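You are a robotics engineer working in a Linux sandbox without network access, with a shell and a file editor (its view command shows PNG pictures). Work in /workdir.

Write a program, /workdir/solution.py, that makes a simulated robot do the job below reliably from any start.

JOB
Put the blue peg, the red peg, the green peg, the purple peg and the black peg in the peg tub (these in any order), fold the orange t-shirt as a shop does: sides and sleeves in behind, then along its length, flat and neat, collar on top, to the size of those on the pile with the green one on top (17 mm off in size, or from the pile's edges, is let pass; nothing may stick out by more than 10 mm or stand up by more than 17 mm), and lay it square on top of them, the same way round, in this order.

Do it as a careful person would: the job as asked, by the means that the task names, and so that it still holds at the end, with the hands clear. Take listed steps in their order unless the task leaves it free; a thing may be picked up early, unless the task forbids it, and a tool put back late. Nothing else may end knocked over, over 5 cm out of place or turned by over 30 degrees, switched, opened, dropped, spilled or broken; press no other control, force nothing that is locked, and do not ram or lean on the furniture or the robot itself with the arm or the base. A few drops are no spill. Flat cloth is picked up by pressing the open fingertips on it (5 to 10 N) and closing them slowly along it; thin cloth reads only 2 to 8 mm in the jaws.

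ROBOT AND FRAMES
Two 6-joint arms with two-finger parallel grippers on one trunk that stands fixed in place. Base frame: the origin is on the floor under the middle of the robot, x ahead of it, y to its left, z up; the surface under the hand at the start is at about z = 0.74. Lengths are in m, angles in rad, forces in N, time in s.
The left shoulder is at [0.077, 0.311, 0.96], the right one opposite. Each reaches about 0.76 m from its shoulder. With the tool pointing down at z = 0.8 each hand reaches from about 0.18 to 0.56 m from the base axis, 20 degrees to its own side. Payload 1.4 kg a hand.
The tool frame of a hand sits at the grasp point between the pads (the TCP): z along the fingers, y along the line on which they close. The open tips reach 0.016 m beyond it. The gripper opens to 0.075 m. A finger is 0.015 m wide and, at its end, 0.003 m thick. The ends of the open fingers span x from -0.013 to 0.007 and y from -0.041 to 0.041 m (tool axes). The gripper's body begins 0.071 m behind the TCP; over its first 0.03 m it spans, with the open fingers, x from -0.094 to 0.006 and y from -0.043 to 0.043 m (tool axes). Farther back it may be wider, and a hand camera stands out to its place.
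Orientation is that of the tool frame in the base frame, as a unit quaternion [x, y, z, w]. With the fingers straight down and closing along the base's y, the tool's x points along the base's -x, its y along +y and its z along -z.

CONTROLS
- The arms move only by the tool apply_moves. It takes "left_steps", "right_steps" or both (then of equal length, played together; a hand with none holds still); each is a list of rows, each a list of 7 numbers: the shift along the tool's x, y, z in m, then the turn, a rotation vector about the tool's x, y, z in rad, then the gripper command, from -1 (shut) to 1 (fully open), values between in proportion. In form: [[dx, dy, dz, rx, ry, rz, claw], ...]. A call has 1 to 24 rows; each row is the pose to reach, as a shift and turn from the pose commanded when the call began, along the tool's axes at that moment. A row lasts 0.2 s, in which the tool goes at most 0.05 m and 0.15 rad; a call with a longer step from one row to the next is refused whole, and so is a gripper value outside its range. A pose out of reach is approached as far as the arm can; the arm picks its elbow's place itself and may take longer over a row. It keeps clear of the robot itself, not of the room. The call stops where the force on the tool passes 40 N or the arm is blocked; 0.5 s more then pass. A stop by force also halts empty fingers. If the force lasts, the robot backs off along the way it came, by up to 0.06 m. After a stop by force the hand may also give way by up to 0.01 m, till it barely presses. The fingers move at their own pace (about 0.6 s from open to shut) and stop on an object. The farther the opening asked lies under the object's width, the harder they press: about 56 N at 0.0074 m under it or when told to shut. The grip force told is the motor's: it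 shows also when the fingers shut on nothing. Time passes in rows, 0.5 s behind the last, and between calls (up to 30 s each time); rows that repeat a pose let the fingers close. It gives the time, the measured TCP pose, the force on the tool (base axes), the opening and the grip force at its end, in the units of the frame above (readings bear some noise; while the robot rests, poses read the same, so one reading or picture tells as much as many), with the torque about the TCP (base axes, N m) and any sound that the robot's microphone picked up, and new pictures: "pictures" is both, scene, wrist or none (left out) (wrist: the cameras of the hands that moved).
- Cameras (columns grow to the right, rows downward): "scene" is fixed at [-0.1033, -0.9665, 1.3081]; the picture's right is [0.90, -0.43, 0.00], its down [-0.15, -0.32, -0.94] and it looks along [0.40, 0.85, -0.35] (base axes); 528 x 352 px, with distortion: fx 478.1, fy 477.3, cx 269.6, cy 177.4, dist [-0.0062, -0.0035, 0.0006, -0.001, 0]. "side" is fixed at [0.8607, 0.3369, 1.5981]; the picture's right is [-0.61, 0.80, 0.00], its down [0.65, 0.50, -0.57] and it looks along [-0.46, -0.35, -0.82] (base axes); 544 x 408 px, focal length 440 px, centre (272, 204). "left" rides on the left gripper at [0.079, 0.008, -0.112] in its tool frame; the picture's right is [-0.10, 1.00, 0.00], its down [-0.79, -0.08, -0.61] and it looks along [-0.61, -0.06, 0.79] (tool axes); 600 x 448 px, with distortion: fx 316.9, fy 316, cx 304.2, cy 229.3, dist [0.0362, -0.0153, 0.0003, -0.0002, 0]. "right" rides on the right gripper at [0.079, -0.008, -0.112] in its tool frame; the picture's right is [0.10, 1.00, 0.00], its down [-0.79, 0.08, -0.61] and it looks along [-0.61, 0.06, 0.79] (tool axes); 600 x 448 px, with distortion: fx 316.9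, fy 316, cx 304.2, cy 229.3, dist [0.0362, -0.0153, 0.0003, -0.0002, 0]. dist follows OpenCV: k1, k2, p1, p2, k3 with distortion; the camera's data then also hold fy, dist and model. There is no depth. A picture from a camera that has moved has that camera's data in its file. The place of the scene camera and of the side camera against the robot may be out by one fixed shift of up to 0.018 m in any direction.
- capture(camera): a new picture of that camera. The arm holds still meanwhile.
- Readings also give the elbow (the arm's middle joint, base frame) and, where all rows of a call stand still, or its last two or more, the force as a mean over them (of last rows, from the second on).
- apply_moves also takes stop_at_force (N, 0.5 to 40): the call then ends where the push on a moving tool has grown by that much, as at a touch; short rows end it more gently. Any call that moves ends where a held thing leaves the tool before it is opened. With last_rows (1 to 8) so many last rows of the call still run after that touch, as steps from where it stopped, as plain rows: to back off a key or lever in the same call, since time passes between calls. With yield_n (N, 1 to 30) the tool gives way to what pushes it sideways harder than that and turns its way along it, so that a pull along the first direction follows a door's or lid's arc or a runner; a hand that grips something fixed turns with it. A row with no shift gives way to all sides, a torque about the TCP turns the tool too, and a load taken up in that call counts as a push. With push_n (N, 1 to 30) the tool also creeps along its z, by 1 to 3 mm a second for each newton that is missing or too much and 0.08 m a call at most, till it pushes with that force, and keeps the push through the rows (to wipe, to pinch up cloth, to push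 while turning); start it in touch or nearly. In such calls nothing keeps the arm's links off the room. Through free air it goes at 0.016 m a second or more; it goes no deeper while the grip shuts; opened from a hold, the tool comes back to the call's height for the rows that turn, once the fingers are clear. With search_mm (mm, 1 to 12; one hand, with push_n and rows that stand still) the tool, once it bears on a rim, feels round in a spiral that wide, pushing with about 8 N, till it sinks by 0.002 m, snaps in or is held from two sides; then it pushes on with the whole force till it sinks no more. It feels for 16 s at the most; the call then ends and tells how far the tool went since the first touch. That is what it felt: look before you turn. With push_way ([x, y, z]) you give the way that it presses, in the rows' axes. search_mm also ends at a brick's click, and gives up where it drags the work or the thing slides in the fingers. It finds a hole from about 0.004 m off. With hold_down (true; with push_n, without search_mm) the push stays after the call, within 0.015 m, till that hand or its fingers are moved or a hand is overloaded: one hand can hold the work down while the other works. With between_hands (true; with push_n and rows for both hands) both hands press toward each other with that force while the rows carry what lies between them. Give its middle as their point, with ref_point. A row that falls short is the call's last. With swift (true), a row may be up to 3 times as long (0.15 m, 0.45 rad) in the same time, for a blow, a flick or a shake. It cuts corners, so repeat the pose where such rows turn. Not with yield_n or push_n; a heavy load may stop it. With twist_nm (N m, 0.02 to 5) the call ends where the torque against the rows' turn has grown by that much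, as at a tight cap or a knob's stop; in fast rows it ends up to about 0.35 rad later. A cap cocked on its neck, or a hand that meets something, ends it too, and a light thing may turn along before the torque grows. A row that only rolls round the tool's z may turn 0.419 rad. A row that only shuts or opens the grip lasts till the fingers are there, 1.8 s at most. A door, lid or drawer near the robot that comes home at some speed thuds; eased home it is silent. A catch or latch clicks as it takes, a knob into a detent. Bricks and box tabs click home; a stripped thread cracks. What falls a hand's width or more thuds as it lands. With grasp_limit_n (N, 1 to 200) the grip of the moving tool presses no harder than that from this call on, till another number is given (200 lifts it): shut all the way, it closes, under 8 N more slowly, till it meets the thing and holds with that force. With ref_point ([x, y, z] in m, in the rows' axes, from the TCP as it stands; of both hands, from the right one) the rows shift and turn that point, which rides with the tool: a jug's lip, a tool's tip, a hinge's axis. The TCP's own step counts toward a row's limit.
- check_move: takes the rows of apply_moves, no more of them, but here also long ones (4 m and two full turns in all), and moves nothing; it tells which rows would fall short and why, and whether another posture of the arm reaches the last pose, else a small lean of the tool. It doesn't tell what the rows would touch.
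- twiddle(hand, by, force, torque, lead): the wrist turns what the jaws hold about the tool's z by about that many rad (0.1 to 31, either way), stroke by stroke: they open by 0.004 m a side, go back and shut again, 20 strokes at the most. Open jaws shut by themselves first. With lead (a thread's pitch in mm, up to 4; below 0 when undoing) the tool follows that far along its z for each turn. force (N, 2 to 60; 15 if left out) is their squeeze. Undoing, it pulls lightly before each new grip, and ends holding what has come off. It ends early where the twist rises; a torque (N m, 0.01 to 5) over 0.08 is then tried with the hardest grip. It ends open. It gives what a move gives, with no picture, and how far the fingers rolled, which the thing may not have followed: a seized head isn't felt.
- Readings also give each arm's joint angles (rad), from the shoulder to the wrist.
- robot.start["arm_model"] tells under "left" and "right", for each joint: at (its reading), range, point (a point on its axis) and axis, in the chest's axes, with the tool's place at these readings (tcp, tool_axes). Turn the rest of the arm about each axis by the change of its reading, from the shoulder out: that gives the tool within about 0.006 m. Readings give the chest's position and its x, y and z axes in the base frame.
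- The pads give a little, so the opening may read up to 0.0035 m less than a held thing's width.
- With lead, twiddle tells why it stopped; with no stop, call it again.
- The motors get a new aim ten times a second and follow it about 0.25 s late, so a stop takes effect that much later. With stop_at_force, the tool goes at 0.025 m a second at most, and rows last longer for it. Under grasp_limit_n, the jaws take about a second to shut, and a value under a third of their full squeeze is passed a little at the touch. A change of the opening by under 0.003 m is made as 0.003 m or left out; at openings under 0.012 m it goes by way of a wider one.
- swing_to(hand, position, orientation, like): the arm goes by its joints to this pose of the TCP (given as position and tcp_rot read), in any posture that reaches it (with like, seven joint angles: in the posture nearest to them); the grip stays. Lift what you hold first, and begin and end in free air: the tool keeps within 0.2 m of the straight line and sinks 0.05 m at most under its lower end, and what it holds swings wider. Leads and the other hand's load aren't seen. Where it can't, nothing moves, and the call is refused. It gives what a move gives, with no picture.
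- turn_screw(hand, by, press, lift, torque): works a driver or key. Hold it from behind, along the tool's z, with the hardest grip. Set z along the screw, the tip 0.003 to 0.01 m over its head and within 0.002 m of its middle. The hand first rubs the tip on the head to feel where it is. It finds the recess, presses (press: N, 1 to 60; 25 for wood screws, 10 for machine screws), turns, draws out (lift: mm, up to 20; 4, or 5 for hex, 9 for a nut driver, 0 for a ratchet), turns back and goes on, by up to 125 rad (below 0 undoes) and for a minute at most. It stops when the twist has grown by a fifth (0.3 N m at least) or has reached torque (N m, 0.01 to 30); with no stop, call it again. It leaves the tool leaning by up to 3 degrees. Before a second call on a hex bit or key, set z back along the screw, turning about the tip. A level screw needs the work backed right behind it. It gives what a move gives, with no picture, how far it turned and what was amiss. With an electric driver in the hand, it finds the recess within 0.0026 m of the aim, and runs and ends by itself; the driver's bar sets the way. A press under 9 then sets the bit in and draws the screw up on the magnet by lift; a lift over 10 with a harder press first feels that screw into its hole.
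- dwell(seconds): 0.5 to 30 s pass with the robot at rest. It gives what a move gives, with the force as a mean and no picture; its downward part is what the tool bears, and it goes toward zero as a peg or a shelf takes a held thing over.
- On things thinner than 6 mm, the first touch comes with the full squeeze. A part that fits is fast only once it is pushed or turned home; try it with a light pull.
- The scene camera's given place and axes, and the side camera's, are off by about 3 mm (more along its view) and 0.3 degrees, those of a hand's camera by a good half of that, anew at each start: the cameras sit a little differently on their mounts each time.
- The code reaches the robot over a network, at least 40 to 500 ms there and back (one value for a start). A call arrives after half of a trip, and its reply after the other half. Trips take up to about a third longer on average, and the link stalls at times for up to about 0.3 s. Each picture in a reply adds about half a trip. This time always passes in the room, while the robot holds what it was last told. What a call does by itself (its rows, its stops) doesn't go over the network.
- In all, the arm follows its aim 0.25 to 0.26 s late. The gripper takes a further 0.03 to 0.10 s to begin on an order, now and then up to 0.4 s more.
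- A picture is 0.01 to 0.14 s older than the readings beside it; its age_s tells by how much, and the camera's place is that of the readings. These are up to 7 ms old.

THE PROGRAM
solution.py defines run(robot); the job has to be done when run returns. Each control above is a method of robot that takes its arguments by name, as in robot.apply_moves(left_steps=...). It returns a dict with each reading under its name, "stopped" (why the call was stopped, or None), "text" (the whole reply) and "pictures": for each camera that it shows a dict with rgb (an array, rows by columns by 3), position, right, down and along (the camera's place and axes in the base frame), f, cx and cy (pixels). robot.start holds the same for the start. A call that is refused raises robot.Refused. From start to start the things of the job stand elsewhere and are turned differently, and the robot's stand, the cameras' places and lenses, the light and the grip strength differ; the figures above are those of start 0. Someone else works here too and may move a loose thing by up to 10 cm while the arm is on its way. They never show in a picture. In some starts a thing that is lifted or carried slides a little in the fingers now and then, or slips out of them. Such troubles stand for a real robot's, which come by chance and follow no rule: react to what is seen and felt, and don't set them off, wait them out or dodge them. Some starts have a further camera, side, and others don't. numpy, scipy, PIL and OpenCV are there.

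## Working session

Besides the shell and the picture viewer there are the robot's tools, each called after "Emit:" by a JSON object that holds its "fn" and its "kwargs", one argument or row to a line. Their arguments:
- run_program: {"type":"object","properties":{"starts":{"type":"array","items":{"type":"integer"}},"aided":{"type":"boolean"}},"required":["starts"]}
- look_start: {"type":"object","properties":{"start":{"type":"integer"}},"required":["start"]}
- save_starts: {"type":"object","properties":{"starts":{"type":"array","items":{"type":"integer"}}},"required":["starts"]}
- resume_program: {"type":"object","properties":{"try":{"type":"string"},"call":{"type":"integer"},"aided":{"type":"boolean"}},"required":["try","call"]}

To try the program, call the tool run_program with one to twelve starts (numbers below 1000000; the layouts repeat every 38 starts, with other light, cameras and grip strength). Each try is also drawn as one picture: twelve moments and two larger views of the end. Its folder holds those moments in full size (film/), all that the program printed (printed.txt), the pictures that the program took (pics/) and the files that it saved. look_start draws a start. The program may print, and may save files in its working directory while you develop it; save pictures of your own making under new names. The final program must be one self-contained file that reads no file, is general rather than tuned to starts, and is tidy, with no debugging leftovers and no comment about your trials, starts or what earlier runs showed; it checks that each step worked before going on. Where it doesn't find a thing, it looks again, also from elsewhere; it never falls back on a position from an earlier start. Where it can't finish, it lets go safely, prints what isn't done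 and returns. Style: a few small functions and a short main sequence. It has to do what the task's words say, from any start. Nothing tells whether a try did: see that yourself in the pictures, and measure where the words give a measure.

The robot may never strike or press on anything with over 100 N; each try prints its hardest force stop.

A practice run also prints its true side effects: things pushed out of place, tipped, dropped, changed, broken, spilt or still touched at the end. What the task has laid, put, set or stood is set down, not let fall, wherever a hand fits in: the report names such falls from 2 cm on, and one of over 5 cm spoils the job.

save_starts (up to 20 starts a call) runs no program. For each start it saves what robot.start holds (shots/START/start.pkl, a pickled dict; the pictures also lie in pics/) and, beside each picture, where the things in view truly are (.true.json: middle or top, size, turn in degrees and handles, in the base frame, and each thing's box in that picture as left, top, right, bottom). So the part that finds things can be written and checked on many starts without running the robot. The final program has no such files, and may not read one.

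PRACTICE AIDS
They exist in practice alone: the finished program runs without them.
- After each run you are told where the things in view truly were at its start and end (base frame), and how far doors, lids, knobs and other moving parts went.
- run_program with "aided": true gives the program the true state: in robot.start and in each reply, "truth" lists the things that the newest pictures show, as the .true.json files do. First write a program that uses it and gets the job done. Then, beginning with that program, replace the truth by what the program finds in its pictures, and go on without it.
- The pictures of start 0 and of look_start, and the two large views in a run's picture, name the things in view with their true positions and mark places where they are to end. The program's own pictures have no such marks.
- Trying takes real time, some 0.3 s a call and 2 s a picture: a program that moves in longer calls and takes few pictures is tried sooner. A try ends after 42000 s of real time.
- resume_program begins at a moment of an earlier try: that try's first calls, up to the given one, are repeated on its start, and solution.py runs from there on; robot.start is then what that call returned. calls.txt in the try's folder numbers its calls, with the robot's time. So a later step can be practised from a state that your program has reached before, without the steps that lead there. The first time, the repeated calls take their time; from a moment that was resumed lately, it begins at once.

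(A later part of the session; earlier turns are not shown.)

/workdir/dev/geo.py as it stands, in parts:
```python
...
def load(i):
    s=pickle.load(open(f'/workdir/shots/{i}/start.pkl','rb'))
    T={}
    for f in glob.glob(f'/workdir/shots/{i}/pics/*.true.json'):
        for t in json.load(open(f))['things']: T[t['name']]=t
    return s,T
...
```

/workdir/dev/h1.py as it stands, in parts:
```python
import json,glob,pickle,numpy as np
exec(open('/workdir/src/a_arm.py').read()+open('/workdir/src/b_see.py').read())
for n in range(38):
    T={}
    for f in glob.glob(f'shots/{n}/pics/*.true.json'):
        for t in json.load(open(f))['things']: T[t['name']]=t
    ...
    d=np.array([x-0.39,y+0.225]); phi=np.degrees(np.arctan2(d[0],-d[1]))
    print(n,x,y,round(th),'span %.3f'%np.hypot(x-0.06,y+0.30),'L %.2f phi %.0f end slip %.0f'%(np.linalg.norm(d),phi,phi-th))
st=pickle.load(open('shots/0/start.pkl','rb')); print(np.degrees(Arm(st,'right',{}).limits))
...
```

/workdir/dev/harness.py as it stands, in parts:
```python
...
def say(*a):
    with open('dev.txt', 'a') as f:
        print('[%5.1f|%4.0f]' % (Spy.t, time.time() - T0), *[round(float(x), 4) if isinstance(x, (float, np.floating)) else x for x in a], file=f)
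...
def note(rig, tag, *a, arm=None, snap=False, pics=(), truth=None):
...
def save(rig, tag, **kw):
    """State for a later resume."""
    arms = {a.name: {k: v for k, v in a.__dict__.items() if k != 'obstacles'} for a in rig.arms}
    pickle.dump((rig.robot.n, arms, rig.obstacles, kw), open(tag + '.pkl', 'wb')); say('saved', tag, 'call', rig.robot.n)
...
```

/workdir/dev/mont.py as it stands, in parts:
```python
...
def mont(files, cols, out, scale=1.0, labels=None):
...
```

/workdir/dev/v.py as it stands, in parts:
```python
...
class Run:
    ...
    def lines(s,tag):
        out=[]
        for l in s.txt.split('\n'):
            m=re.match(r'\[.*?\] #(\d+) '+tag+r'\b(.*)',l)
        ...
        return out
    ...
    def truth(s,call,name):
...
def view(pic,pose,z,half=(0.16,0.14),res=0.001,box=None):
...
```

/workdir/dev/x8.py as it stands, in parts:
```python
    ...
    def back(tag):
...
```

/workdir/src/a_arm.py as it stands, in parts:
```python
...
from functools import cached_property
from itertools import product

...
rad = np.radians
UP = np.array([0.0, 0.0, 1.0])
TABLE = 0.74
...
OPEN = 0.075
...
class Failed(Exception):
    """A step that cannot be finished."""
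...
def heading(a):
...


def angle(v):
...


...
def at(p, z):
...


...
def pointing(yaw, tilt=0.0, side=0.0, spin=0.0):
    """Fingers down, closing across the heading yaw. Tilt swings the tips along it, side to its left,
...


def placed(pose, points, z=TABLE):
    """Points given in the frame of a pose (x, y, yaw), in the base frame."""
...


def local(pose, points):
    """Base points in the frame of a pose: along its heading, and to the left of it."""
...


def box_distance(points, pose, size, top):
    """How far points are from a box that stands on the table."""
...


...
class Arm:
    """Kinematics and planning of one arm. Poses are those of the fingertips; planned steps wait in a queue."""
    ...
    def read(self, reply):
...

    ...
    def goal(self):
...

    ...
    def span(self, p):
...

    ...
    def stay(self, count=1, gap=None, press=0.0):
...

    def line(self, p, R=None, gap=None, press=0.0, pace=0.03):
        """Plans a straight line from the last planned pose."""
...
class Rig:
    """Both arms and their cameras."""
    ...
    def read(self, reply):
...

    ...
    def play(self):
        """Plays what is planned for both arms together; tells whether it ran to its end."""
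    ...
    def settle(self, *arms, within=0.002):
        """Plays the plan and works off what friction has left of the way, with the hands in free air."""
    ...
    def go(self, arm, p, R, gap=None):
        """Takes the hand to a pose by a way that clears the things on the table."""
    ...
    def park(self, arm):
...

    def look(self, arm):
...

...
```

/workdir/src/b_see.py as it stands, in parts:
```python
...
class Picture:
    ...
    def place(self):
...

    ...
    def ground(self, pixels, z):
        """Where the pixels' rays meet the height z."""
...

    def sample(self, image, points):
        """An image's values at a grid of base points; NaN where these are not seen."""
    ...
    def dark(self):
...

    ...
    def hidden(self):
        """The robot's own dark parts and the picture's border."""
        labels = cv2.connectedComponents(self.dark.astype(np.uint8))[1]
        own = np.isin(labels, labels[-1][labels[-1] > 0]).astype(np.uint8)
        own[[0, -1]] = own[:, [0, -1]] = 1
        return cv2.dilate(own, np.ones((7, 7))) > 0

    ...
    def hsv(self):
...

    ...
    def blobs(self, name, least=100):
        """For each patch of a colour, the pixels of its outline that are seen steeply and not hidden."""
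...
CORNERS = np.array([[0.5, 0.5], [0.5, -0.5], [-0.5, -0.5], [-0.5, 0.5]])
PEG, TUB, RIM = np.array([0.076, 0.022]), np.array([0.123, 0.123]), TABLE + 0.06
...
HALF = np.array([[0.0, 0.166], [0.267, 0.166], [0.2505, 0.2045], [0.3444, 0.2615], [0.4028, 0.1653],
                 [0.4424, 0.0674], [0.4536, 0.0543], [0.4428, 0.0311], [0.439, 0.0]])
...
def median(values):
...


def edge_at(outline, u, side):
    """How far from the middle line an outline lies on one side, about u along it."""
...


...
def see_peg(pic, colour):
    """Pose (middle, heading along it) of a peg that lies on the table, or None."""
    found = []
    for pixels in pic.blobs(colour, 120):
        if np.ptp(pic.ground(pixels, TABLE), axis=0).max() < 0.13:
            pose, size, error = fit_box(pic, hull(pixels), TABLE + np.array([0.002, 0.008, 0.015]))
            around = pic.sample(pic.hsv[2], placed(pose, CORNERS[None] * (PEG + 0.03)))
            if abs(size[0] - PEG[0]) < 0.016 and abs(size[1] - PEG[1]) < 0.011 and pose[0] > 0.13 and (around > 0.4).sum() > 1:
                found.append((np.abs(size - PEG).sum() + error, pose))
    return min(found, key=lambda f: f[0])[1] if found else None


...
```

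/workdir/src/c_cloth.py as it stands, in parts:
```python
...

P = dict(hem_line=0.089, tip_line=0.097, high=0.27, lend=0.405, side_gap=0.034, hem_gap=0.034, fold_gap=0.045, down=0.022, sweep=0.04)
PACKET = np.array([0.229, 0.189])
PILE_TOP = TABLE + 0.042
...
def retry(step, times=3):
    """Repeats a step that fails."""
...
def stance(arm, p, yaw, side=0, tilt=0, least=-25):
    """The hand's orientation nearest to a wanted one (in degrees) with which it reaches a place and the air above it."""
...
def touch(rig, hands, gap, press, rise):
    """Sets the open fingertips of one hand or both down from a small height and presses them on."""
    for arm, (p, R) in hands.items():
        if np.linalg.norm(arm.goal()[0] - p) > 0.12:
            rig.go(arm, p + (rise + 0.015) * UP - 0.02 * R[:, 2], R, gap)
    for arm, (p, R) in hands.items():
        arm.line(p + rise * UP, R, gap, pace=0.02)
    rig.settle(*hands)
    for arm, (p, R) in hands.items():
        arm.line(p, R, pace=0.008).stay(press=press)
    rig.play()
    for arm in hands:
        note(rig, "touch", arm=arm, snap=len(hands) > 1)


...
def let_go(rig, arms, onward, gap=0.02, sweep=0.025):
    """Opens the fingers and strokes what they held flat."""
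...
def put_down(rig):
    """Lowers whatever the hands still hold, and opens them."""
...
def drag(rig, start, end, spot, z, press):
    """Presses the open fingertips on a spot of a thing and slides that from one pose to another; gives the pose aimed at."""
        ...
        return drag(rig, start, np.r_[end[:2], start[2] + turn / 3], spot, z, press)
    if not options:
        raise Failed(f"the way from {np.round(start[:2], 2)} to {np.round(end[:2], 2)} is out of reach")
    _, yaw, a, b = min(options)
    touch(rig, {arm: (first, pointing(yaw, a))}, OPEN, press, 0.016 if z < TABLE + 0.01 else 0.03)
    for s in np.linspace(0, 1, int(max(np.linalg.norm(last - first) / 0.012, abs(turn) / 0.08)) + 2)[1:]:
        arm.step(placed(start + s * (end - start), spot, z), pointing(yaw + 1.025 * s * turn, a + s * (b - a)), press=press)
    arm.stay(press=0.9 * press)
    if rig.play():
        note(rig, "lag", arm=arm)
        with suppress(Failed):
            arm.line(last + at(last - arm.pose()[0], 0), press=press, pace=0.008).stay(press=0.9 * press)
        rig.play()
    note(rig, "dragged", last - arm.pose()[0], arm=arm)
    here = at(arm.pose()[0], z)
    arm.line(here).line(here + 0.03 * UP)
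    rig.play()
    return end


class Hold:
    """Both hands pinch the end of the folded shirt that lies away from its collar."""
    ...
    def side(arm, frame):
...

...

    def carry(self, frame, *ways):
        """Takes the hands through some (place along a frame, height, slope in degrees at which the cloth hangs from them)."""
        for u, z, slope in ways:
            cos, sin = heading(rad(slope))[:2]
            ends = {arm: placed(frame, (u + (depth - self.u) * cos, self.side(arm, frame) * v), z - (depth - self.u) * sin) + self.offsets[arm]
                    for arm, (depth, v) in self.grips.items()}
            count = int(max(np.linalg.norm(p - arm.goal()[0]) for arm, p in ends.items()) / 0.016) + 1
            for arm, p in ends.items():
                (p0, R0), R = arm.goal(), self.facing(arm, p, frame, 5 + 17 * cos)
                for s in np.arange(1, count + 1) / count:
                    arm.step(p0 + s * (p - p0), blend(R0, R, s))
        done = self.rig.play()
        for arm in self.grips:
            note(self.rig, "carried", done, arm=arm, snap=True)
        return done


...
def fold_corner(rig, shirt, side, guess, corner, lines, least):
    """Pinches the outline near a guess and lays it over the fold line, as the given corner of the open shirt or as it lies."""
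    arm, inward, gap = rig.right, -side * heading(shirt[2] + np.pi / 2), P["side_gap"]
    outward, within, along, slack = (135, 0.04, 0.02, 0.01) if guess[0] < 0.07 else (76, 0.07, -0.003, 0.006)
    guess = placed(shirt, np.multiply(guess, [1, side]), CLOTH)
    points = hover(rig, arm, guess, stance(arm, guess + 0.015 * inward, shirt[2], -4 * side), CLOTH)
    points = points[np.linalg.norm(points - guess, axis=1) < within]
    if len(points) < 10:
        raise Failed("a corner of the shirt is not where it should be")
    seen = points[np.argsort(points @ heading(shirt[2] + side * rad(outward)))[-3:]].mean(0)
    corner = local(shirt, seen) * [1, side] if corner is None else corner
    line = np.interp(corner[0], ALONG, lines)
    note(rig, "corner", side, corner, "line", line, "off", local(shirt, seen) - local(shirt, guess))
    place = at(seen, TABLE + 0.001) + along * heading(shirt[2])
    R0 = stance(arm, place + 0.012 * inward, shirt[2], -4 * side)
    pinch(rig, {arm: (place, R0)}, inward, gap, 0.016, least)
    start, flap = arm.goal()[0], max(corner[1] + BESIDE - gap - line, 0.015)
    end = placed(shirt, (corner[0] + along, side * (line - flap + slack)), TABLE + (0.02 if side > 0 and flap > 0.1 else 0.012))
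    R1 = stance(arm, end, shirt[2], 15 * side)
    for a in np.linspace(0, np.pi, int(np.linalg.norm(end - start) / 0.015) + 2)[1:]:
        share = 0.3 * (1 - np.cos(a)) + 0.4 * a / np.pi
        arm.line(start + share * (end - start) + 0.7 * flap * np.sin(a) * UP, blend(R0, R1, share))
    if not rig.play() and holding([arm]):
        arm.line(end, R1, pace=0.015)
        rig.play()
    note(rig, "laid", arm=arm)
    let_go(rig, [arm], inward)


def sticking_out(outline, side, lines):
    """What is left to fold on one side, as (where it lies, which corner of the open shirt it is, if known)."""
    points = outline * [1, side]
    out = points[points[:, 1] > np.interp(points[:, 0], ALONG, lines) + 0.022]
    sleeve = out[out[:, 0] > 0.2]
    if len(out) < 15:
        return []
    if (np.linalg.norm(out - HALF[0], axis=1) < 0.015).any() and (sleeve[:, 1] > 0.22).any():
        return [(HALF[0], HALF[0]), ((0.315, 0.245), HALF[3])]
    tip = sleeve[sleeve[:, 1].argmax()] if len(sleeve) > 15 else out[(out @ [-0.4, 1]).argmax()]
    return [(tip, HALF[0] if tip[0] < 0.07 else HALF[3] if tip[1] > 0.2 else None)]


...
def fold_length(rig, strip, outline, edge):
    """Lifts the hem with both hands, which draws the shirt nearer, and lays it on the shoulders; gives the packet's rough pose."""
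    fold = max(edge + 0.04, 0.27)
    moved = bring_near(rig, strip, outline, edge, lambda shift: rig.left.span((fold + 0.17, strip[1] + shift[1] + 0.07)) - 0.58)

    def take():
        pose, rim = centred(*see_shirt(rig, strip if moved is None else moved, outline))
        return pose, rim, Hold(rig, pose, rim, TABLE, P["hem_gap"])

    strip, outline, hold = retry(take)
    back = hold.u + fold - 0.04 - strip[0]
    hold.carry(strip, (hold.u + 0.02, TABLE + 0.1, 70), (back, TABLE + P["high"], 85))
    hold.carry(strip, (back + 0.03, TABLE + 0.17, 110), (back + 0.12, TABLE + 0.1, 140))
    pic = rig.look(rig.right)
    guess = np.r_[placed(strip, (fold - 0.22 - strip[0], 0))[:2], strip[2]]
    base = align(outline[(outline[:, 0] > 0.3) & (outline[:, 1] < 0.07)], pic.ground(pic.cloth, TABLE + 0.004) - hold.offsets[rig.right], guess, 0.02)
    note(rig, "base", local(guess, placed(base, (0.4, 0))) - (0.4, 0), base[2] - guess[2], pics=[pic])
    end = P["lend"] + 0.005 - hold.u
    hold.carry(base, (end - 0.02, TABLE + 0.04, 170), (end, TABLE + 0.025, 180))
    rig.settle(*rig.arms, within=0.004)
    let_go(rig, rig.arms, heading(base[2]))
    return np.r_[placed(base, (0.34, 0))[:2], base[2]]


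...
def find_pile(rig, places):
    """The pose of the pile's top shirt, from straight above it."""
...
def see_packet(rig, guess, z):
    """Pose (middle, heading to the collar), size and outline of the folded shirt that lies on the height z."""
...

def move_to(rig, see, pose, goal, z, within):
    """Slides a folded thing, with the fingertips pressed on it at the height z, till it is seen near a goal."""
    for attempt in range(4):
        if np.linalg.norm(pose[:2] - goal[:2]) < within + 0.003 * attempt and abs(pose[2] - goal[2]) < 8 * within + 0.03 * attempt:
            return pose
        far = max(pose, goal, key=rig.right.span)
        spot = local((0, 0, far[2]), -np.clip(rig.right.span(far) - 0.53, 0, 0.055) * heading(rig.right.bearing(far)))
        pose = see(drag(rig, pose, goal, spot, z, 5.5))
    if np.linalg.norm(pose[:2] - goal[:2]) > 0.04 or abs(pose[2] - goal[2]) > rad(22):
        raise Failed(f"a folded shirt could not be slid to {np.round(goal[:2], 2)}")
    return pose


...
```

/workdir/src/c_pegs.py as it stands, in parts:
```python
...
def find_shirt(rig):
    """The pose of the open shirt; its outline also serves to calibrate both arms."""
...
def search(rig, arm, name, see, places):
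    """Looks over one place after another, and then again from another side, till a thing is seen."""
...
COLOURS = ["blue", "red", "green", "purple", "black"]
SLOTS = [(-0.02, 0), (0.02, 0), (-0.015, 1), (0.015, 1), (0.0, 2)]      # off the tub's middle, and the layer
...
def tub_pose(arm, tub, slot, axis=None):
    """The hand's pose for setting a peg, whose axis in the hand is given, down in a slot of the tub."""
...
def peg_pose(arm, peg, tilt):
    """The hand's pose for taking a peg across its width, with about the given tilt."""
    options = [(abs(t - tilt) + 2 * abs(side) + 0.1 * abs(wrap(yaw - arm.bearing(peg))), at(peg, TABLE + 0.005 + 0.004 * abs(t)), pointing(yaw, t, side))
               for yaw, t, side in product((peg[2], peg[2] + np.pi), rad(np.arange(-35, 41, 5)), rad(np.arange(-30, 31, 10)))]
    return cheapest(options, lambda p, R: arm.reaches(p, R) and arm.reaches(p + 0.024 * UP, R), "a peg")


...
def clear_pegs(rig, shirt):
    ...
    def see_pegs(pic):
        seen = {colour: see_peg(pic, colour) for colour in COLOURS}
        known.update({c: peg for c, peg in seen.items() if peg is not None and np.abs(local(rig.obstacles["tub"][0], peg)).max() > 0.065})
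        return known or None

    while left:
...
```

```bash
cd /workdir; cat > dev/h3.py <<'EOF'
import json,glob,pickle,numpy as np
exec(open('/workdir/src/a_arm.py').read()+open('/workdir/src/b_see.py').read()+open('/workdir/src/c_pegs.py').read())
for n in range(38):
    T={}
    for f in glob.glob(f'shots/{n}/pics/*.true.json'):
        for t in json.load(open(f))['things']: T[t['name']]=t
    t=T.get('peg tub')
    if t is None: print(n,'?'); continue
    tub=np.r_[t.get('top',t.get('centre'))[:2],np.radians(t['yaw'])]
    st=pickle.load(open(f'shots/{n}/start.pkl','rb')); arm=Arm(st,'left',{"trunk": ((0, 0, 0), (0.33, 0.95), 0.85),'tub':(tub,TUB,RIM)})
    if arm.span(tub)<0.63: continue
    out=[]
    for slot in SLOTS[:2]:
        p,R=tub_pose(arm,tub,slot); tilt=np.arccos(-R[2,2]); ax=pointing(0,min(tilt,rad(40))).T@heading(0)
        p,R=tub_pose(arm,tub,slot,ax); out.append((round(p[2],3),round(np.degrees(np.arccos(-R[2,2])))))
    print(n,tub.round(3),'span %.3f'%arm.span(tub),out)
EOF
python3 dev/h3.py; grep -h -i -E "fall|fell" runs/016_start*/printed.txt | head
```

```text
9 ?
11 [ 0.7    0.05  -1.868] span 0.687 [(np.float64(0.764), 50), (np.float64(0.772), 50)]
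17 [ 0.694  0.048 -1.187] span 0.682 [(np.float64(0.786), 50), (np.float64(0.786), 50)]
23 [0.68  0.114 2.915] span 0.647 [(np.float64(0.757), 40), (np.float64(0.757), 40)]
24 [ 0.707  0.121 -2.025] span 0.671 [(np.float64(0.768), 45), (np.float64(0.768), 45)]
35 [ 0.703  0.163 -3.019] span 0.657 [(np.float64(0.768), 45), (np.float64(0.757), 40)]
```

```bash
cd /workdir; grep -n -B2 -A2 "PEGS FAILED" runs/016_start71/dev.txt | cut -c1-150; cat > dev/h4.py <<'EOF'
exec(open('/workdir/dev/v.py').read())
F=[];L=[]
for d in sorted(glob.glob('/workdir/runs/016*')):
    r=Run(d.split('/')[-1]); end=int(re.search(r'pegs done #(\d+)',r.txt).group(1))
    for p in r.pics:
        if p.arm.name=='left' and 25<p.call<=end:
            for c in ["blue", "red", "green", "purple", "black"]:
                g=see_peg(p,c)
                if g is None: continue
                t=r.truth(p.call,c+' peg')
                if t is None or np.linalg.norm(g[:2]-t['centre'][:2])>0.03:
                    print(r.name,p.call,c,g.round(3),t and t['centre']); F.append((p.colour[...,::-1]*215).clip(0,255).astype(np.uint8)); L.append('%s %d %s'%(r.name,p.call,c))
if F: mont(F[:6],3,'/workdir/dev/a.png',0.8,L)
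EOF
python3 dev/h4.py
```

```text
23-[179.5| 590] #104 tub [0.5509 0.04   3.062 ] [0.5558 0.0358 3.0636] err [ 0.5 -1.7  2.1] tilt 15 Fz -1.8 open 0.0216 grip 49.7
24-[185.2| 612] #108 down [0.5579 0.0507 0.764 ] err [-1.9  0.6  4.1] tilt 25 Fz 5.4 open 0.0216 grip 50.1
25:[187.7| 623] PEGS FAILED a peg is out of reach
26-[190.9| 631] pegs done #110
27-[196.2| 649] #114 pile [ 0.4151 -0.758  -0.2241] TRUE [0.422, -0.757] -104.0
016_38 95 black [0.231 0.008 1.557] [0.664, 0.116, 0.752]
016_48 87 green [0.684 0.149 2.847] [0.644, 0.156, 0.768]
016_49 91 green [0.733 0.055 2.864] [0.693, 0.064, 0.768]
016_55 42 purple [0.752 0.039 2.738] [0.559, 0.104, 0.914]
016_55 98 red [ 0.795 -0.009  2.697] [0.555, 0.105, 0.926]
016_62 95 black [0.289 0.108 1.584] [0.686, 0.099, 0.752]
016_62 112 red [0.747 0.116 3.139] [0.715, 0.112, 0.771]
016_62 129 red [0.75  0.105 3.117] [0.715, 0.113, 0.771]
016_63 62 black [0.273 0.151 1.565] [0.648, 0.138, 0.752]
016_63 100 blue [0.707 0.185 2.925] [0.673, 0.19, 0.768]
016_65 56 black [0.202 0.151 2.781] [0.518, 0.164, 0.752]
016_65 84 purple [0.545 0.188 2.789] [0.515, 0.191, 0.768]
016_65 91 black [0.196 0.288 0.593] [0.515, 0.144, 0.752]
016_71 93 blue [ 0.65  -0.021  2.461] [0.579, 0.034, 0.764]
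016_71 93 purple [0.465 0.13  1.911] [0.432, 0.161, 0.748]
016_72 85 black [0.278 0.184 1.544] [0.655, 0.23, 0.752]
```

```bash
cd /workdir; cat > dev/h5.py <<'EOF'
exec(open('/workdir/dev/v.py').read())
F=[];L=[]
for d in sorted(glob.glob('/workdir/runs/016*')):
    r=Run(d.split('/')[-1]); end=int(re.search(r'pegs done #(\d+)',r.txt).group(1)); good=[]
    for p in r.pics:
        if p.arm.name=='left' and 25<p.call<=end:
            g=see_peg(p,'black')
            if g is None: continue
            t=r.truth(p.call,'black peg'); ar=p.sample(p.hsv[2], placed(g, CORNERS[None] * (PEG + 0.03)))[0]
            if t is None or np.linalg.norm(g[:2]-t['centre'][:2])>0.03:
                print('BAD',r.name,p.call,g.round(3),ar.round(2)); F.append(view(p,np.r_[g[:2],0],0.745)); L.append('%s %d'%(r.name,p.call))
            else: good.append(np.sort(ar).round(2))
    print(r.name,*good)
if F: mont(F[:6],6,'/workdir/dev/a.png',1,L)
EOF
python3 dev/h5.py
```

```text
BAD 016_38 95 [0.231 0.008 1.557] [ nan 0.97 1.01  nan]
016_38 [0.93 0.96 1.   1.01] [0.91 0.92 1.02 1.03] [0.97 1.01 1.06 1.08] [0.97 1.01 1.03 1.05]
016_39 [0.95 0.97 1.01 1.07] [0.78 0.83 0.88 0.95] [0.89 0.9  0.93 1.  ]
016_48 [0.96 0.99 0.99 1.01] [0.98 0.99 1.   1.03] [0.91 0.97 0.99 1.01]
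016_49 [0.99 1.03 1.03 1.06] [0.99 1.03 1.04 1.07] [0.99 1.04  nan  nan] [0.91 1.   1.03 1.06]
016_55 [0.95 1.   1.01 1.03] [0.98 1.   1.01 1.01] [0.98 1.   1.01 1.05]
016_59 [0.85 1.14  nan  nan] [0.82 1.01 1.08  nan] [0.82 0.83 0.84 1.03] [0.85 0.93 1.05 1.06] [0.32 0.34 0.41 0.62]
BAD 016_62 95 [0.289 0.108 1.584] [ nan 0.99 1.06  nan]
016_62 [0.94 0.98 1.01 1.04] [0.91 0.96 1.03 1.06]
BAD 016_63 62 [0.273 0.151 1.565] [ nan 0.84 1.04  nan]
016_63 [1.03 1.06 1.07 1.09] [0.97 0.97 1.1  1.11]
BAD 016_65 56 [0.202 0.151 2.781] [0.15 0.51 0.91 0.97]
BAD 016_65 91 [0.196 0.288 0.593] [0.71 0.85 0.54 0.12]
016_65 [0.94 1.05 1.07 1.08] [0.77 0.82 0.89 1.  ] [0.78 0.88 0.91 0.92]
016_71 [0.96 0.97 1.03  nan] [0.99 1.   1.01 1.06] [0.94 0.98 0.98 1.05]
BAD 016_72 85 [0.278 0.184 1.544] [ nan 1.01 1.15  nan]
016_72 [0.96 1.01 1.01 1.06] [0.99 1.02 1.03 1.07] [0.89 0.96 1.   1.03]
016_73 [1.02 1.03 1.03 1.07] [0.77 0.88 0.91 0.97] [0.97 0.97 0.98 1.  ]
```

View /workdir/dev/a.png

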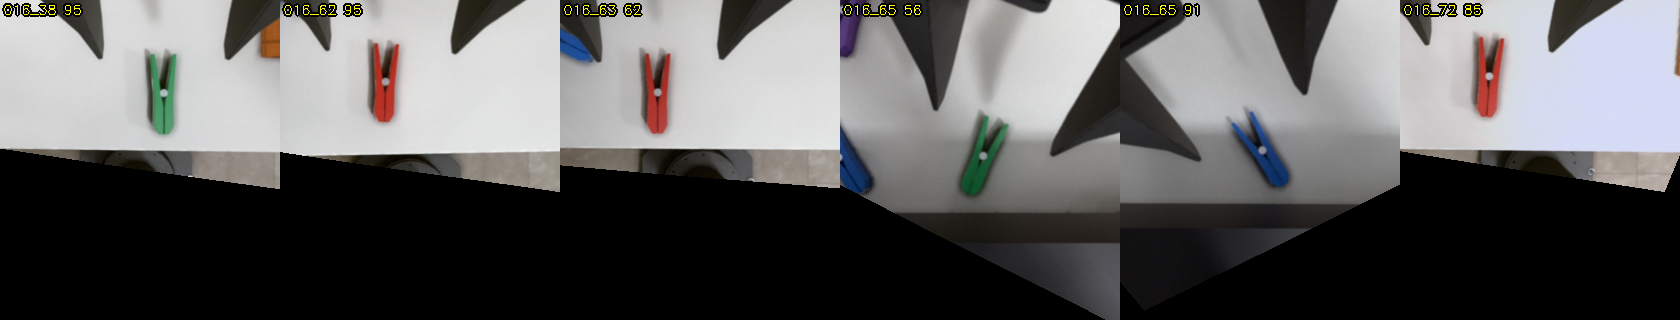

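```bash
cd /workdir; cat > dev/h6.py <<'EOF'
exec(open('/workdir/dev/v.py').read())
rows=[]
for d in sorted(glob.glob('/workdir/runs/016*')):
    r=Run(d.split('/')[-1])
    if not r.lines('LAID'): continue
    c,l=r.lines('LAID')[0]; pc,pr=r.lines('probe')[0]; pile=np.array([v for k,v in r.lines('pile') if k<c][-1][:3])
    g=[v for k,v in r.lines('grip (?:right|left)') if pc<k<c][-2:]; pk=[v for k,v in r.lines('packet') if pc<k<c-8][-1]
    off=np.array([local((0,0,pile[2]),x[2:4]) for x in g]); pr=np.reshape(pr,(2,2))
    new=pr-[[-0.110,-0.09],[-0.110,0.09]]; dlt=(new-off)
    u,v,a,Ln,W=l[:5]; v+=0.003
    sp=abs(g[0][1]-g[1][1])
    rows.append([u,v,a,Ln-pk[3],W-pk[4],u+dlt[:,0].mean(),v-0.003+dlt[:,1].mean(),a+np.degrees((dlt[0,0]-dlt[1,0])/sp),*new.ravel(),*off.ravel()])
    print(r.name,(np.array(rows[-1])*[1e3,1e3,1,1e3,1e3,1e3,1e3,1,*[1e3]*8]).round(0), 'grip u',g[0][0],g[1][0],'half',pk[3]/2)
R=np.array(rows)*[1e3,1e3,1,1e3,1e3,1e3,1e3,1,*[1e3]*8]; print(R.mean(0).round(1)); print(R.std(0).round(1))
EOF
python3 dev/h6.py
```

```text
016_38 [ -8.  21.   7.  -2. -10.   4.   3.   2.   8.  -2.  10. -11.   4.  19.  -9.  -2.] grip u -0.1053 -0.1197 half 0.12165
016_39 [-10.   6.   6.   6.   9.   3.  -2.   3.   3.   7.   8. -14.  -6.  11.  -8.  -6.] grip u -0.1121 -0.1136 half 0.116
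016_48 [-19.  13.   1.   1.  -6.  -4.   9.  -1.   4.   3.   3. -13.  -8.   4. -14. -11.] grip u -0.1172 -0.1178 half 0.1209
016_49 [-11.   5.   3.   6.   1.   3.   2.  -1.   1.   3.   6. -11.  -8.   4. -13. -10.] grip u -0.123 -0.1232 half 0.1237
016_55 [ -8.   8.  -9.  11.   7.   2.   6.  -6.   5.   3.   6.  -9.  -9.   4.  -2. -13.] grip u -0.1155 -0.1167 half 0.117
016_62 [-7. 13. -1.  3.  8.  7. -7. -4.  7. -0. 13. -9. -4. 16. -4.  8.] grip u -0.107 -0.1107 half 0.11695
016_63 [-21.   1.  -4.   8.   4.  -4.   4.  -5.   6.   6.  13. -13. -10.   5.  -6. -23.] grip u -0.1128 -0.1198 half 0.12185
016_65 [ -8.   3.  -4.   6.  10.   4.  -0.  -3.   2.   8.   5.  -7. -13.   7.  -6.  -5.] grip u -0.1206 -0.1268 half 0.1269
016_71 [-13.   5.  -2.  14.   9.  -0.  -6.  -7.   3.   2.   4. -10.  -4.   8. -16.  -2.] grip u -0.101 -0.1214 half 0.1222
016_72 [-12.   2.   6.  -0.   2.   5.  -1.   4.   6.   5.   7. -11.  -8.   5. -13. -10.] grip u -0.1096 -0.125 half 0.12535
016_73 [ -7.   3.   4.  11.  13.   7.  -2.  -0.   2.   1.   3. -11.  -6.   8. -17. -13.] grip u -0.1076 -0.1208 half 0.12085
[-11.2   7.3   0.7   5.7   4.2   2.4   0.4  -1.6   4.1   3.3   7.  -10.8  -6.6   8.4  -9.7  -8. ]
[4.5 5.8 4.9 4.8 6.7 3.7 4.6 3.6 2.2 2.8 3.4 1.9 4.1 4.9 4.9 7.4]
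```

```bash
cd /workdir; grep -H "STOPPED" runs/*/dev.txt | grep -v "force on the tool" | cut -c1-200 | head -20; python3 - <<'EOF'
import glob,pickle,numpy as np
for d in sorted(glob.glob('/workdir/runs/*')):
    try: st,log=pickle.load(open(d+'/log.pkl','rb'))
    except Exception as e: continue
    last={}; ev=[]; n=0
    for i,(name,kw,r) in enumerate(log):
        for h in('left','right'):
            if name=='apply_moves' and h+'_steps' in kw:
                shut=kw[h+'_steps'][-1][6]==-1; o=r[h+'_opening']
                if shut and last.get(h) is not None and last[h]>0.0012 and o<0.4*last[h] and all(x[6]==-1 for x in kw[h+'_steps']): ev.append((i+1,h,last[h],o,(r['stopped'] or '')[:40]))
                if shut and last.get(h) is None and o>0.0012: n+=1
                last[h]=o if shut else None
    if ev: print(d.split('/')[-1],n,ev)
EOF
```

```text
runs/006_start150/dev.txt:[ 26.5| 572] STOPPED 15 stopped in row 9 (right hand): the held thing left the tool; the commanded pose is now the measured one
runs/006_start226/dev.txt:[ 25.4| 508] STOPPED 15 stopped in row 5 (right hand): the held thing left the tool; the commanded pose is now the measured one
runs/008_start11/dev.txt:[215.3| 668] STOPPED 103 stopped in row 8 (left hand): the arm was blocked; the commanded pose 
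runs/008_start33/dev.txt:[ 84.2| 265] STOPPED 37 stopped in row 8 (left hand): the arm was blocked; the commanded pose 
runs/013_start10/dev.txt:[296.7|1487] STOPPED 189 stopped in row 4 (right hand): the held thing left the tool; the comma
006_start150 2 [(15, 'right', 0.0023, 0.0, 'stopped in row 9 (right hand): the held ')]
006_start226 1 [(15, 'right', 0.0019, 0.0, 'stopped in row 5 (right hand): the held ')]
007_start10 6 [(110, 'right', 0.0459, 0.0031, '')]
008_start0 4 [(105, 'left', 0.0459, 0.0, '')]
008_start1 6 [(70, 'left', 0.0459, 0.0, ''), (80, 'left', 0.0459, 0.0, ''), (90, 'left', 0.0459, 0.0, ''), (100, 'left', 0.0459, 0.0, '')]
008_start21 6 [(59, 'left', 0.0455, 0.0, ''), (69, 'left', 0.0455, 0.0, ''), (79, 'left', 0.0461, 0.0, ''), (99, 'left', 0.0455, 0.0, ''), (119, 'left', 0.0458, 0.0, '')]
008_start28 4 [(90, 'left', 0.0456, 0.0, '')]
008_start33 5 [(119, 'left', 0.0073, 0.0, '')]
016_start62 19 [(91, 'left', 0.0393, 0.0, '')]
```

```bash
cd /workdir; mkdir -p old/016; cp src/* old/016/; python3 - <<'EOF'
import re
def sub(f,a,b):
    s=open(f).read(); assert s.count(a)==1,(f,a,s.count(a)); open(f,'w').write(s.replace(a,b))
B='src/b_see.py'
sub(B,'''        """The robot's own dark parts and the picture's border."""
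        labels = cv2.connectedComponents(self.dark.astype(np.uint8))[1]
        own = np.isin(labels, labels[-1][labels[-1] > 0]).astype(np.uint8)
''','''        """The robot's own dark parts, with what they mirror between them, and the picture's border."""
        labels = cv2.connectedComponents(self.dark.astype(np.uint8))[1]
        own = np.isin(labels, labels[-1][labels[-1] > 0]).astype(np.uint8)
        own = cv2.morphologyEx(own, cv2.MORPH_CLOSE, np.ones((1, 85)))
''')
sub(B,'''            if abs(size[0] - PEG[0]) < 0.016 and abs(size[1] - PEG[1]) < 0.011 and pose[0] > 0.13 and (around > 0.4).sum() > 1:
''','''            if (np.abs(size - PEG) < [0.016, 0.011]).all() and pose[0] > 0.13 and (around > 0.4).sum() > 1 + (colour == "black"):
''')
C='src/c_pegs.py'
sub(C,'TABLE + 0.005 + 0.004 * abs(t)','TABLE + 0.006 + 0.005 * abs(t)')
sub(C,'''        seen = {colour: see_peg(pic, colour) for colour in COLOURS}
        known.update({c: peg for c, peg in seen.items() if peg is not None and np.abs(local(rig.obstacles["tub"][0], peg)).max() > 0.065})
        return known or None
''','''        eye = pic.place()[0]
        for colour, peg in ((colour, see_peg(pic, colour)) for colour in COLOURS):
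            if peg is not None:
                sight = at(peg, TABLE) + np.outer([0, 0.02, 0.04], eye - at(peg, TABLE)) / (eye[2] - TABLE)
                if box_distance(sight, *rig.obstacles["tub"]).min() > 0.003:
                    known[colour] = peg
        return known or None
''')
D='src/c_cloth.py'
sub(D,'P = dict(hem_line=0.089, tip_line=0.097, high=0.27, lend=0.405,','P = dict(hem_line=0.082, tip_line=0.090, high=0.27, lend=0.44,')
sub(D,'''    if rig.play():
        note(rig, "lag", arm=arm)
        with suppress(Failed):
            arm.line(last + at(last - arm.pose()[0], 0), press=press, pace=0.008).stay(press=0.9 * press)
        rig.play()
    note(rig, "dragged", last - arm.pose()[0], arm=arm)
''','''    rig.play()
    note(rig, "dragged", last - arm.pose()[0], arm=arm)
''')
s=open(D).read()
i=s.index('def move_to(')
s=s[:i]+'''def move_to(rig, see, pose, goal, z, skew):
    """Slides a folded thing, with the fingertips pressed on it at the height z, till it is seen near a goal."""
    for attempt in range(4):
        way, turn = local(goal, pose), abs(pose[2] - goal[2])
        if np.linalg.norm(way) < 0.02 + 0.004 * attempt and turn < skew + 0.03 * attempt:
            return pose
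        lead = 0.05 * (z > PILE_TOP - 0.01 and np.linalg.norm(way) > 0.1)
        pose = see(drag(rig, pose, goal, -lead * way / np.linalg.norm(way), z, 5.5))
    if np.linalg.norm(pose[:2] - goal[:2]) > 0.04 or abs(pose[2] - goal[2]) > rad(22):
        raise Failed(f"a folded shirt could not be slid to {np.round(goal[:2], 2)}")
    return pose


def push(rig, start, goal):
    """Steers the pile towards a goal by pushing its left or its near side with the open fingertips; gives the pose aimed at."""
    arm, (ahead, left) = rig.right, local(start, goal)
    quarter, (depth, width) = (0.0, PACKET / 2) if ahead > -left else (-np.pi / 2, PACKET[::-1] / 2)
    path, facing = [start + [0, 0, quarter]], goal[2] + quarter
    while len(path) < P["leg"] and local(path[-1], goal)[0] > 0.004:
        yaw, way = path[-1][2], angle(goal[:2] - path[-1][:2])
        wanted = np.clip(np.clip(facing, way - 0.3, way + 0.3), facing - 0.2, facing + 0.2)
        path.append(path[-1] + at(0.012 * heading(np.clip(way, yaw - P["slip"], yaw + P["slip"])), np.clip(wanted - yaw, -0.015, 0.015)))
    path = np.array(path)
    slip = np.mean([angle(local(a, b)) for a, b in zip(path, path[1:])] or [0])
    aside = np.clip(-depth * np.tan(slip) - (path[-1, 2] - path[0, 2]) / len(path), 0.055 - width, width - 0.055)
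    rig.obstacles.pop("pile", None)

    def poses(flip, tilt, side):
        spots = [(path[0], 0.04), *((pose, 0.004) for pose in path)]
        hands = [(placed(pose, (-depth - off, aside), TABLE + 0.012), pointing(pose[2] + flip, rad(tilt), rad(side))) for pose, off in spots]
        return list(takewhile(lambda hand: arm.reaches(*hand), hands))

    hands = max((poses(*way, side) for side in (0, 9, -9) for way in ((0, 45), (np.pi, -30))), key=len)
    note(rig, "push", start, "to", path[len(hands) - 2], "of", len(path), len(hands) - 1, "aside", aside, "slip", slip)
    if len(hands) < 3:
        return start
    rig.go(arm, *hands[0], OPEN)
    rig.settle(arm, within=0.003)
    for p, R in hands[1:]:
        arm.line(p, R, pace=0.015)
    arm.stay()
    rig.play()
    note(rig, "pushed", arm=arm, snap=True)
    arm.line(p - 0.03 * heading(path[len(hands) - 2, 2]) + 0.01 * UP)
    rig.play()
    return path[len(hands) - 2] - [0, 0, quarter]


def push_back(rig, see, pile, home):
    """Pushes the pile back to where it lay."""
    for attempt in range(5):
        pile = see(pile)
        way = local(pile, home)
        note(rig, "home", way, np.degrees(pile[2] - home[2]))
        if np.linalg.norm(way) < 0.02 + 0.003 * attempt or max(way[0], -way[1]) < 0.012:
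            break
        pile = push(rig, pile, home)
    return pile


def work_places(rig, edge):
    """Poses side by side for the folded shirt, turned round, and for the pile, in which both hands reach them."""
    def cost(p):
        room = box_distance(at(p, TABLE)[None], *rig.obstacles["tub"])[0]
        return p[0] - p[1] + 5 * max(0.16 - room, 0) + 5 * max(rig.right.span(p) - 0.46, 0)

    x, y = min(np.array(list(product(max(edge + 0.1, 0.335) + np.arange(0, 0.06, 0.01), np.arange(-0.2, 0.01, 0.01)))), key=cost)
    return np.array([x, y, np.pi]), np.array([max(edge + 0.105, 0.385), y - 0.225, 0.0])


def pile_offset(rig, arm, pile):
    """How far from where it is expected a hand finds its near corner of the pile."""
    p = placed(pile, (-0.09, arm.side * 0.07), PILE_TOP + 0.035)
    rig.go(arm, p, stance(arm, p, pile[2] - arm.side * np.pi / 2, arm.side * 15, 25, 25), OPEN)
    pic = rig.look(arm)
    points = local(pile, pic.ground(max(pic.blobs("green", 1500), key=len, default=[]), TABLE + 0.03))
    u = median(points[(np.abs(arm.side * points[:, 1] - 0.06) < 0.015) & (points[:, 0] < -0.07), 0])
    offset = np.array([u + 0.108, arm.side * (edge_at(points, -0.06, arm.side) - 0.09)])
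    note(rig, "probe", arm.name, offset)
    if np.linalg.norm(offset) > 0.03:
        raise Failed("the pile has moved")
    return placed((0, 0, pile[2]), offset, 0)


def lay_on_pile(rig, packet, pile):
    """Lifts the folded shirt by its fold and lays it on the pile, collar end first."""
    offsets = {arm: pile_offset(rig, arm, pile) for arm in (rig.left, rig.right)}

    def take():
        pose, size, outline = see_packet(rig, packet, TABLE)
        return pose, size[0] / 2, Hold(rig, pose, outline, TABLE, P["fold_gap"])

    packet, half, hold = retry(take)
    hang = half - hold.u + 0.005
    top = PILE_TOP + hang + 0.03
    hold.carry(packet, (hold.u + 0.003, TABLE + 0.05, 30), (-0.02, top, 90))
    hold.offsets = offsets
    far = next(u for u in half + np.arange(0.04, -0.2, -0.02) if hold.reaches(pile, u, top, 80))
    note(rig, "far", far - half)
    hold.carry(pile, (far, top, 80), (far - 0.01, top - 0.055, 75))
    hold.carry(pile, (half - 0.07, PILE_TOP + 0.6 * hang, 50), (hold.u + 0.03, PILE_TOP + 0.05, 20), (hold.u, PILE_TOP + P["down"], 0))
    rig.settle(*rig.arms, within=0.003)
    for arm in rig.arms:
        note(rig, "down", arm=arm)
    let_go(rig, rig.arms, -heading(pile[2]), 0.025, P["sweep"])


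def stack(rig, packet, edge):
    """Brings the pile within reach of both hands, lays the folded shirt over onto it, and pushes it back."""
    turned, near = work_places(rig, edge)
    packet = move_to(rig, lambda guess: see_packet(rig, guess, TABLE)[0], see_packet(rig, packet, TABLE)[0], turned, TABLE + 0.015, P["skew"])
    home = pile = find_pile(rig, [rig.obstacles["pile"][0]])
    see = lambda guess: find_pile(rig, [guess, home])
    try:
        pile = move_to(rig, see, pile, near, PILE_TOP, 0.25)
        save(rig, "near", packet=packet, pile=pile, home=home)
        lay_on_pile(rig, packet, pile)
        packet, size, _ = see_packet(rig, pile, PILE_TOP)
        note(rig, "LAID", local(pile, packet), np.degrees(packet[2] - pile[2]), size)
        save(rig, "laid", packet=packet, pile=pile, home=home)
        see = lambda guess: see_packet(rig, guess, PILE_TOP)[0]
    finally:
        put_down(rig)
        rig.park(rig.left)
        push_back(rig, see, pile, home)
'''
open(D,'w').write(s)
sub(D,'down=0.022, sweep=0.04)','down=0.022, sweep=0.04, skew=0.2, leg=26, slip=0.45)')
sub(D,'''    def carry(self, frame, *ways):
        """Takes the hands through some (place along a frame, height, slope in degrees at which the cloth hangs from them)."""
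        for u, z, slope in ways:
            cos, sin = heading(rad(slope))[:2]
            ends = {arm: placed(frame, (u + (depth - self.u) * cos, self.side(arm, frame) * v), z - (depth - self.u) * sin) + self.offsets[arm]
                    for arm, (depth, v) in self.grips.items()}
            count = int(max(np.linalg.norm(p - arm.goal()[0]) for arm, p in ends.items()) / 0.016) + 1
            for arm, p in ends.items():
                (p0, R0), R = arm.goal(), self.facing(arm, p, frame, 5 + 17 * cos)
                for s in np.arange(1, count + 1) / count:
''','''    def poses(self, frame, u, z, slope):
        """The hands' poses at a place along a frame and a height, with the cloth hanging from them at a slope in degrees."""
        cos, sin = heading(rad(slope))[:2]
        places = {arm: placed(frame, (u + (depth - self.u) * cos, self.side(arm, frame) * v), z - (depth - self.u) * sin) + self.offsets[arm]
                  for arm, (depth, v) in self.grips.items()}
        return {arm: (p, self.facing(arm, p, frame, 5 + 17 * cos)) for arm, p in places.items()}

    def reaches(self, frame, *way):
        with suppress(Failed):
            return self.poses(frame, *way)

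    def carry(self, frame, *ways):
        """Takes the hands through some (place along a frame, height, slope)."""
        for way in ways:
            ends = self.poses(frame, *way)
            count = int(max(np.linalg.norm(p - arm.goal()[0]) for arm, (p, _) in ends.items()) / 0.016) + 1
            for arm, (p, R) in ends.items():
                p0, R0 = arm.goal()
                for s in np.arange(1, count + 1) / count:
''')
sub('src/a_arm.py','from itertools import product','from itertools import product, takewhile')
sub(D,'''    hold.carry(strip, (back + 0.03, TABLE + 0.17, 110), (back + 0.12, TABLE + 0.1, 140))
''','''    hold.carry(strip, (back + 0.015, TABLE + 0.19, 95), (back + 0.08, TABLE + 0.168, 115), (back + 0.14, TABLE + 0.12, 140))
''')
sub(D,'''    hold.carry(base, (end - 0.02, TABLE + 0.04, 170), (end, TABLE + 0.025, 180))
''','''    hold.carry(np.r_[placed(base, (0, 0.003))[:2], base[2]], (end - 0.02, TABLE + 0.055, 165), (end, TABLE + 0.025, 180))
''')
sub(D,'''outward, within, along, slack = (135, 0.04, 0.02, 0.01) if guess[0] < 0.07 else (76, 0.07, -0.003, 0.006)''','''outward, within, along, slack = (135, 0.04, 0.02, 0.01) if guess[0] < 0.07 else (76, 0.035 if corner is None else 0.07, -0.003, 0.006)''')
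sub(D,'lines) + 0.022]','lines) + 0.03]')
sub(D,'((0.315, 0.245), HALF[3])','((0.295, 0.245), HALF[3])')
EOF
cat > dev/x10.py <<'EOF'

def experiment(robot):
    rig = Rig(robot)
    rig.park(rig.left)
    shirt = find_shirt(rig)
    rig.obstacles["tub"] = (0.7, 0.3, 0), TUB, RIM
    home = find_pile(rig, placed(shirt, [(0.17, -0.42), (0.17, -0.55), (0.0, -0.45), (0.33, -0.45)]))
    say(home)
EOF
grep -n "def see_packet" -A18 src/c_cloth.py | head -5; python3 - <<'EOF'
import re
for r in (48,38):
    t=open(f'/workdir/runs/016_start{r}/dev.txt').read().split('\n')
    print('\n'.join(x[:170] for x in t if re.search('packet|LAID|Failed|dragged',x))[-1500:])
EOF
```

```text
342:def see_packet(rig, guess, z):
343-    """Pose (middle, heading to the collar), size and outline of the folded shirt that lies on the height z."""
344-    rig.park(rig.left)
345-    for _ in range(3):
346-        pic = rig.overlook(rig.right, guess, 0.355 + z - TABLE, wrap(guess[2], np.pi) + (np.pi / 2 if z == TABLE else -np.pi / 2), NARROW)
.2|5736] #286 packet [ 0.3736 -0.2132 -0.0061] [0.2433 0.202 ] fit [0.2202 0.1939] 0.0012 TRUE [0.364, -0.216]  top 0.815
[537.7|5742] #288 packet [ 0.3754 -0.2493  0.0529] [0.2423 0.2786] fit [0.2689 0.2195] 0.0027 TRUE [0.364, -0.216]  top 0.815
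[571.5|6251] #308 packet [ 0.3903 -0.246   0.0082] [0.2143 0.2739] fit [0.2686 0.2038] 0.0012 TRUE [0.368, -0.216]  top 0.811
[573.0|6257] #310 packet [ 0.3919 -0.213  -0.0164] [0.2158 0.2036] fit [0.2027 0.1977] 0.0012 TRUE [0.368, -0.216]  top 0.811
[574.6|6263] #312 packet [ 0.3952 -0.2479  0.0093] [0.2143 0.2773] fit [0.2684 0.2034] 0.0013 TRUE [0.368, -0.216]  top 0.811
[608.0|6683] #332 packet [ 0.3937 -0.2443  0.0169] [0.2163 0.2678] fit [0.2592 0.2026] 0.0018 TRUE [0.374, -0.218]  top 0.810
[609.5|6687] #334 packet [ 0.3954 -0.2144 -0.0077] [0.2149 0.2072] fit [0.2016 0.2018] 0.0013 TRUE [0.374, -0.218]  top 0.810
[610.8|6692] #336 packet [ 0.3988 -0.2134  0.0184] [0.2156 0.2082] fit [0.2019 0.2014] 0.0015 TRUE [0.374, -0.218]  top 0.810
[644.3|7015] #356 packet [ 0.3982 -0.2103  0.0317] [0.2159 0.2053] fit [0.2031 0.1993] 0.0014 TRUE [0.38, -0.216]  top 0.813
[665.5|7373] #365 dragged [ 0.0001 -0.002   0.0077] err [-2.  12.2 -7.6] tilt 3 Fz 2.3 open 0.0748 grip 0.1
[670.3|7428] #368 packet [ 0.4533 -0.5974  0.4717] [0.2241 0.2276] fit [0.2104 0.2008] 0.0022 TRUE [0.441, -0.604]  top 0.810
    packet, half, hold = retry(take)
    raise Failed("the shirt could not be pinched")
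<run_path>.Failed: the shirt could not be pinched
-0.196]  top 0.784
[453.7|4449] #271 dragged [0.0021 0.002  0.0045] err [ -2.  -16.3  -4.4] tilt 3 Fz 4.0 open 0.075 grip 0.0
[457.1|4495] #274 packet [ 0.3413 -0.0159  2.9595] [0.2443 0.2057] fit [0.2313 0.2004] 0.0012 TRUE [0.356, -0.015]  top 0.782
[486.6|4590] #288 dragged [0.0111 0.0042 0.004 ] err [-22.3 -16.2  -3.9] tilt 5 Fz 8.9 open 0.0745 grip 0.1
[519.2|4682] #302 packet [ 0.3426 -0.0167  2.9593] [0.2433 0.2097] fit [0.2306 0.2003] 0.0011 TRUE [0.356, -0.015]  top 0.782
[562.8|5881] #333 packet [ 0.3707 -0.2116  0.1171] [0.2414 0.1995] fit [0.2344 0.1946] 0.0008 TRUE [0.369, -0.214]  top 0.818
[562.8|5881] #333 LAID [-0.0078  0.0181] 7.1419 [0.2414 0.1995]
[563.9|5886] #335 packet [ 0.3701 -0.211   0.1338] [0.2409 0.2   ] fit [0.2342 0.1954] 0.0021 TRUE [0.369, -0.214]  top 0.818
[608.6|6923] #367 packet [ 0.3871 -0.2252  0.0137] [0.219  0.2201] fit [0.2086 0.1992] 0.0045 TRUE [0.394, -0.222]  top 0.816
[608.6|6923] #367 LAID [0.0088 0.0046] 1.2197 [0.219  0.2201]
[609.5|6926] #369 packet [ 0.3882 -0.2276  0.0172] [0.2194 0.2206] fit [0.209  0.1994] 0.0043 TRUE [0.394, -0.222]  top 0.816
[628.8|7108] #378 dragged [-0.0009  0.0001  0.0218] err [-11.2  11.  -21.7] tilt 18 Fz 0.3 open 0.0748 grip 0.2
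    stack(rig, packet, edge)
    see, top, z = lambda guess: see_packet(rig, guess, PILE_TOP)[0], PILE_TOP + 0.018, PILE_TOP
  File "solution.py", line 1108, in see_packet
    raise Failed("the folded shirt was not found")
<run_path>.Failed: the folded shirt was not found
```

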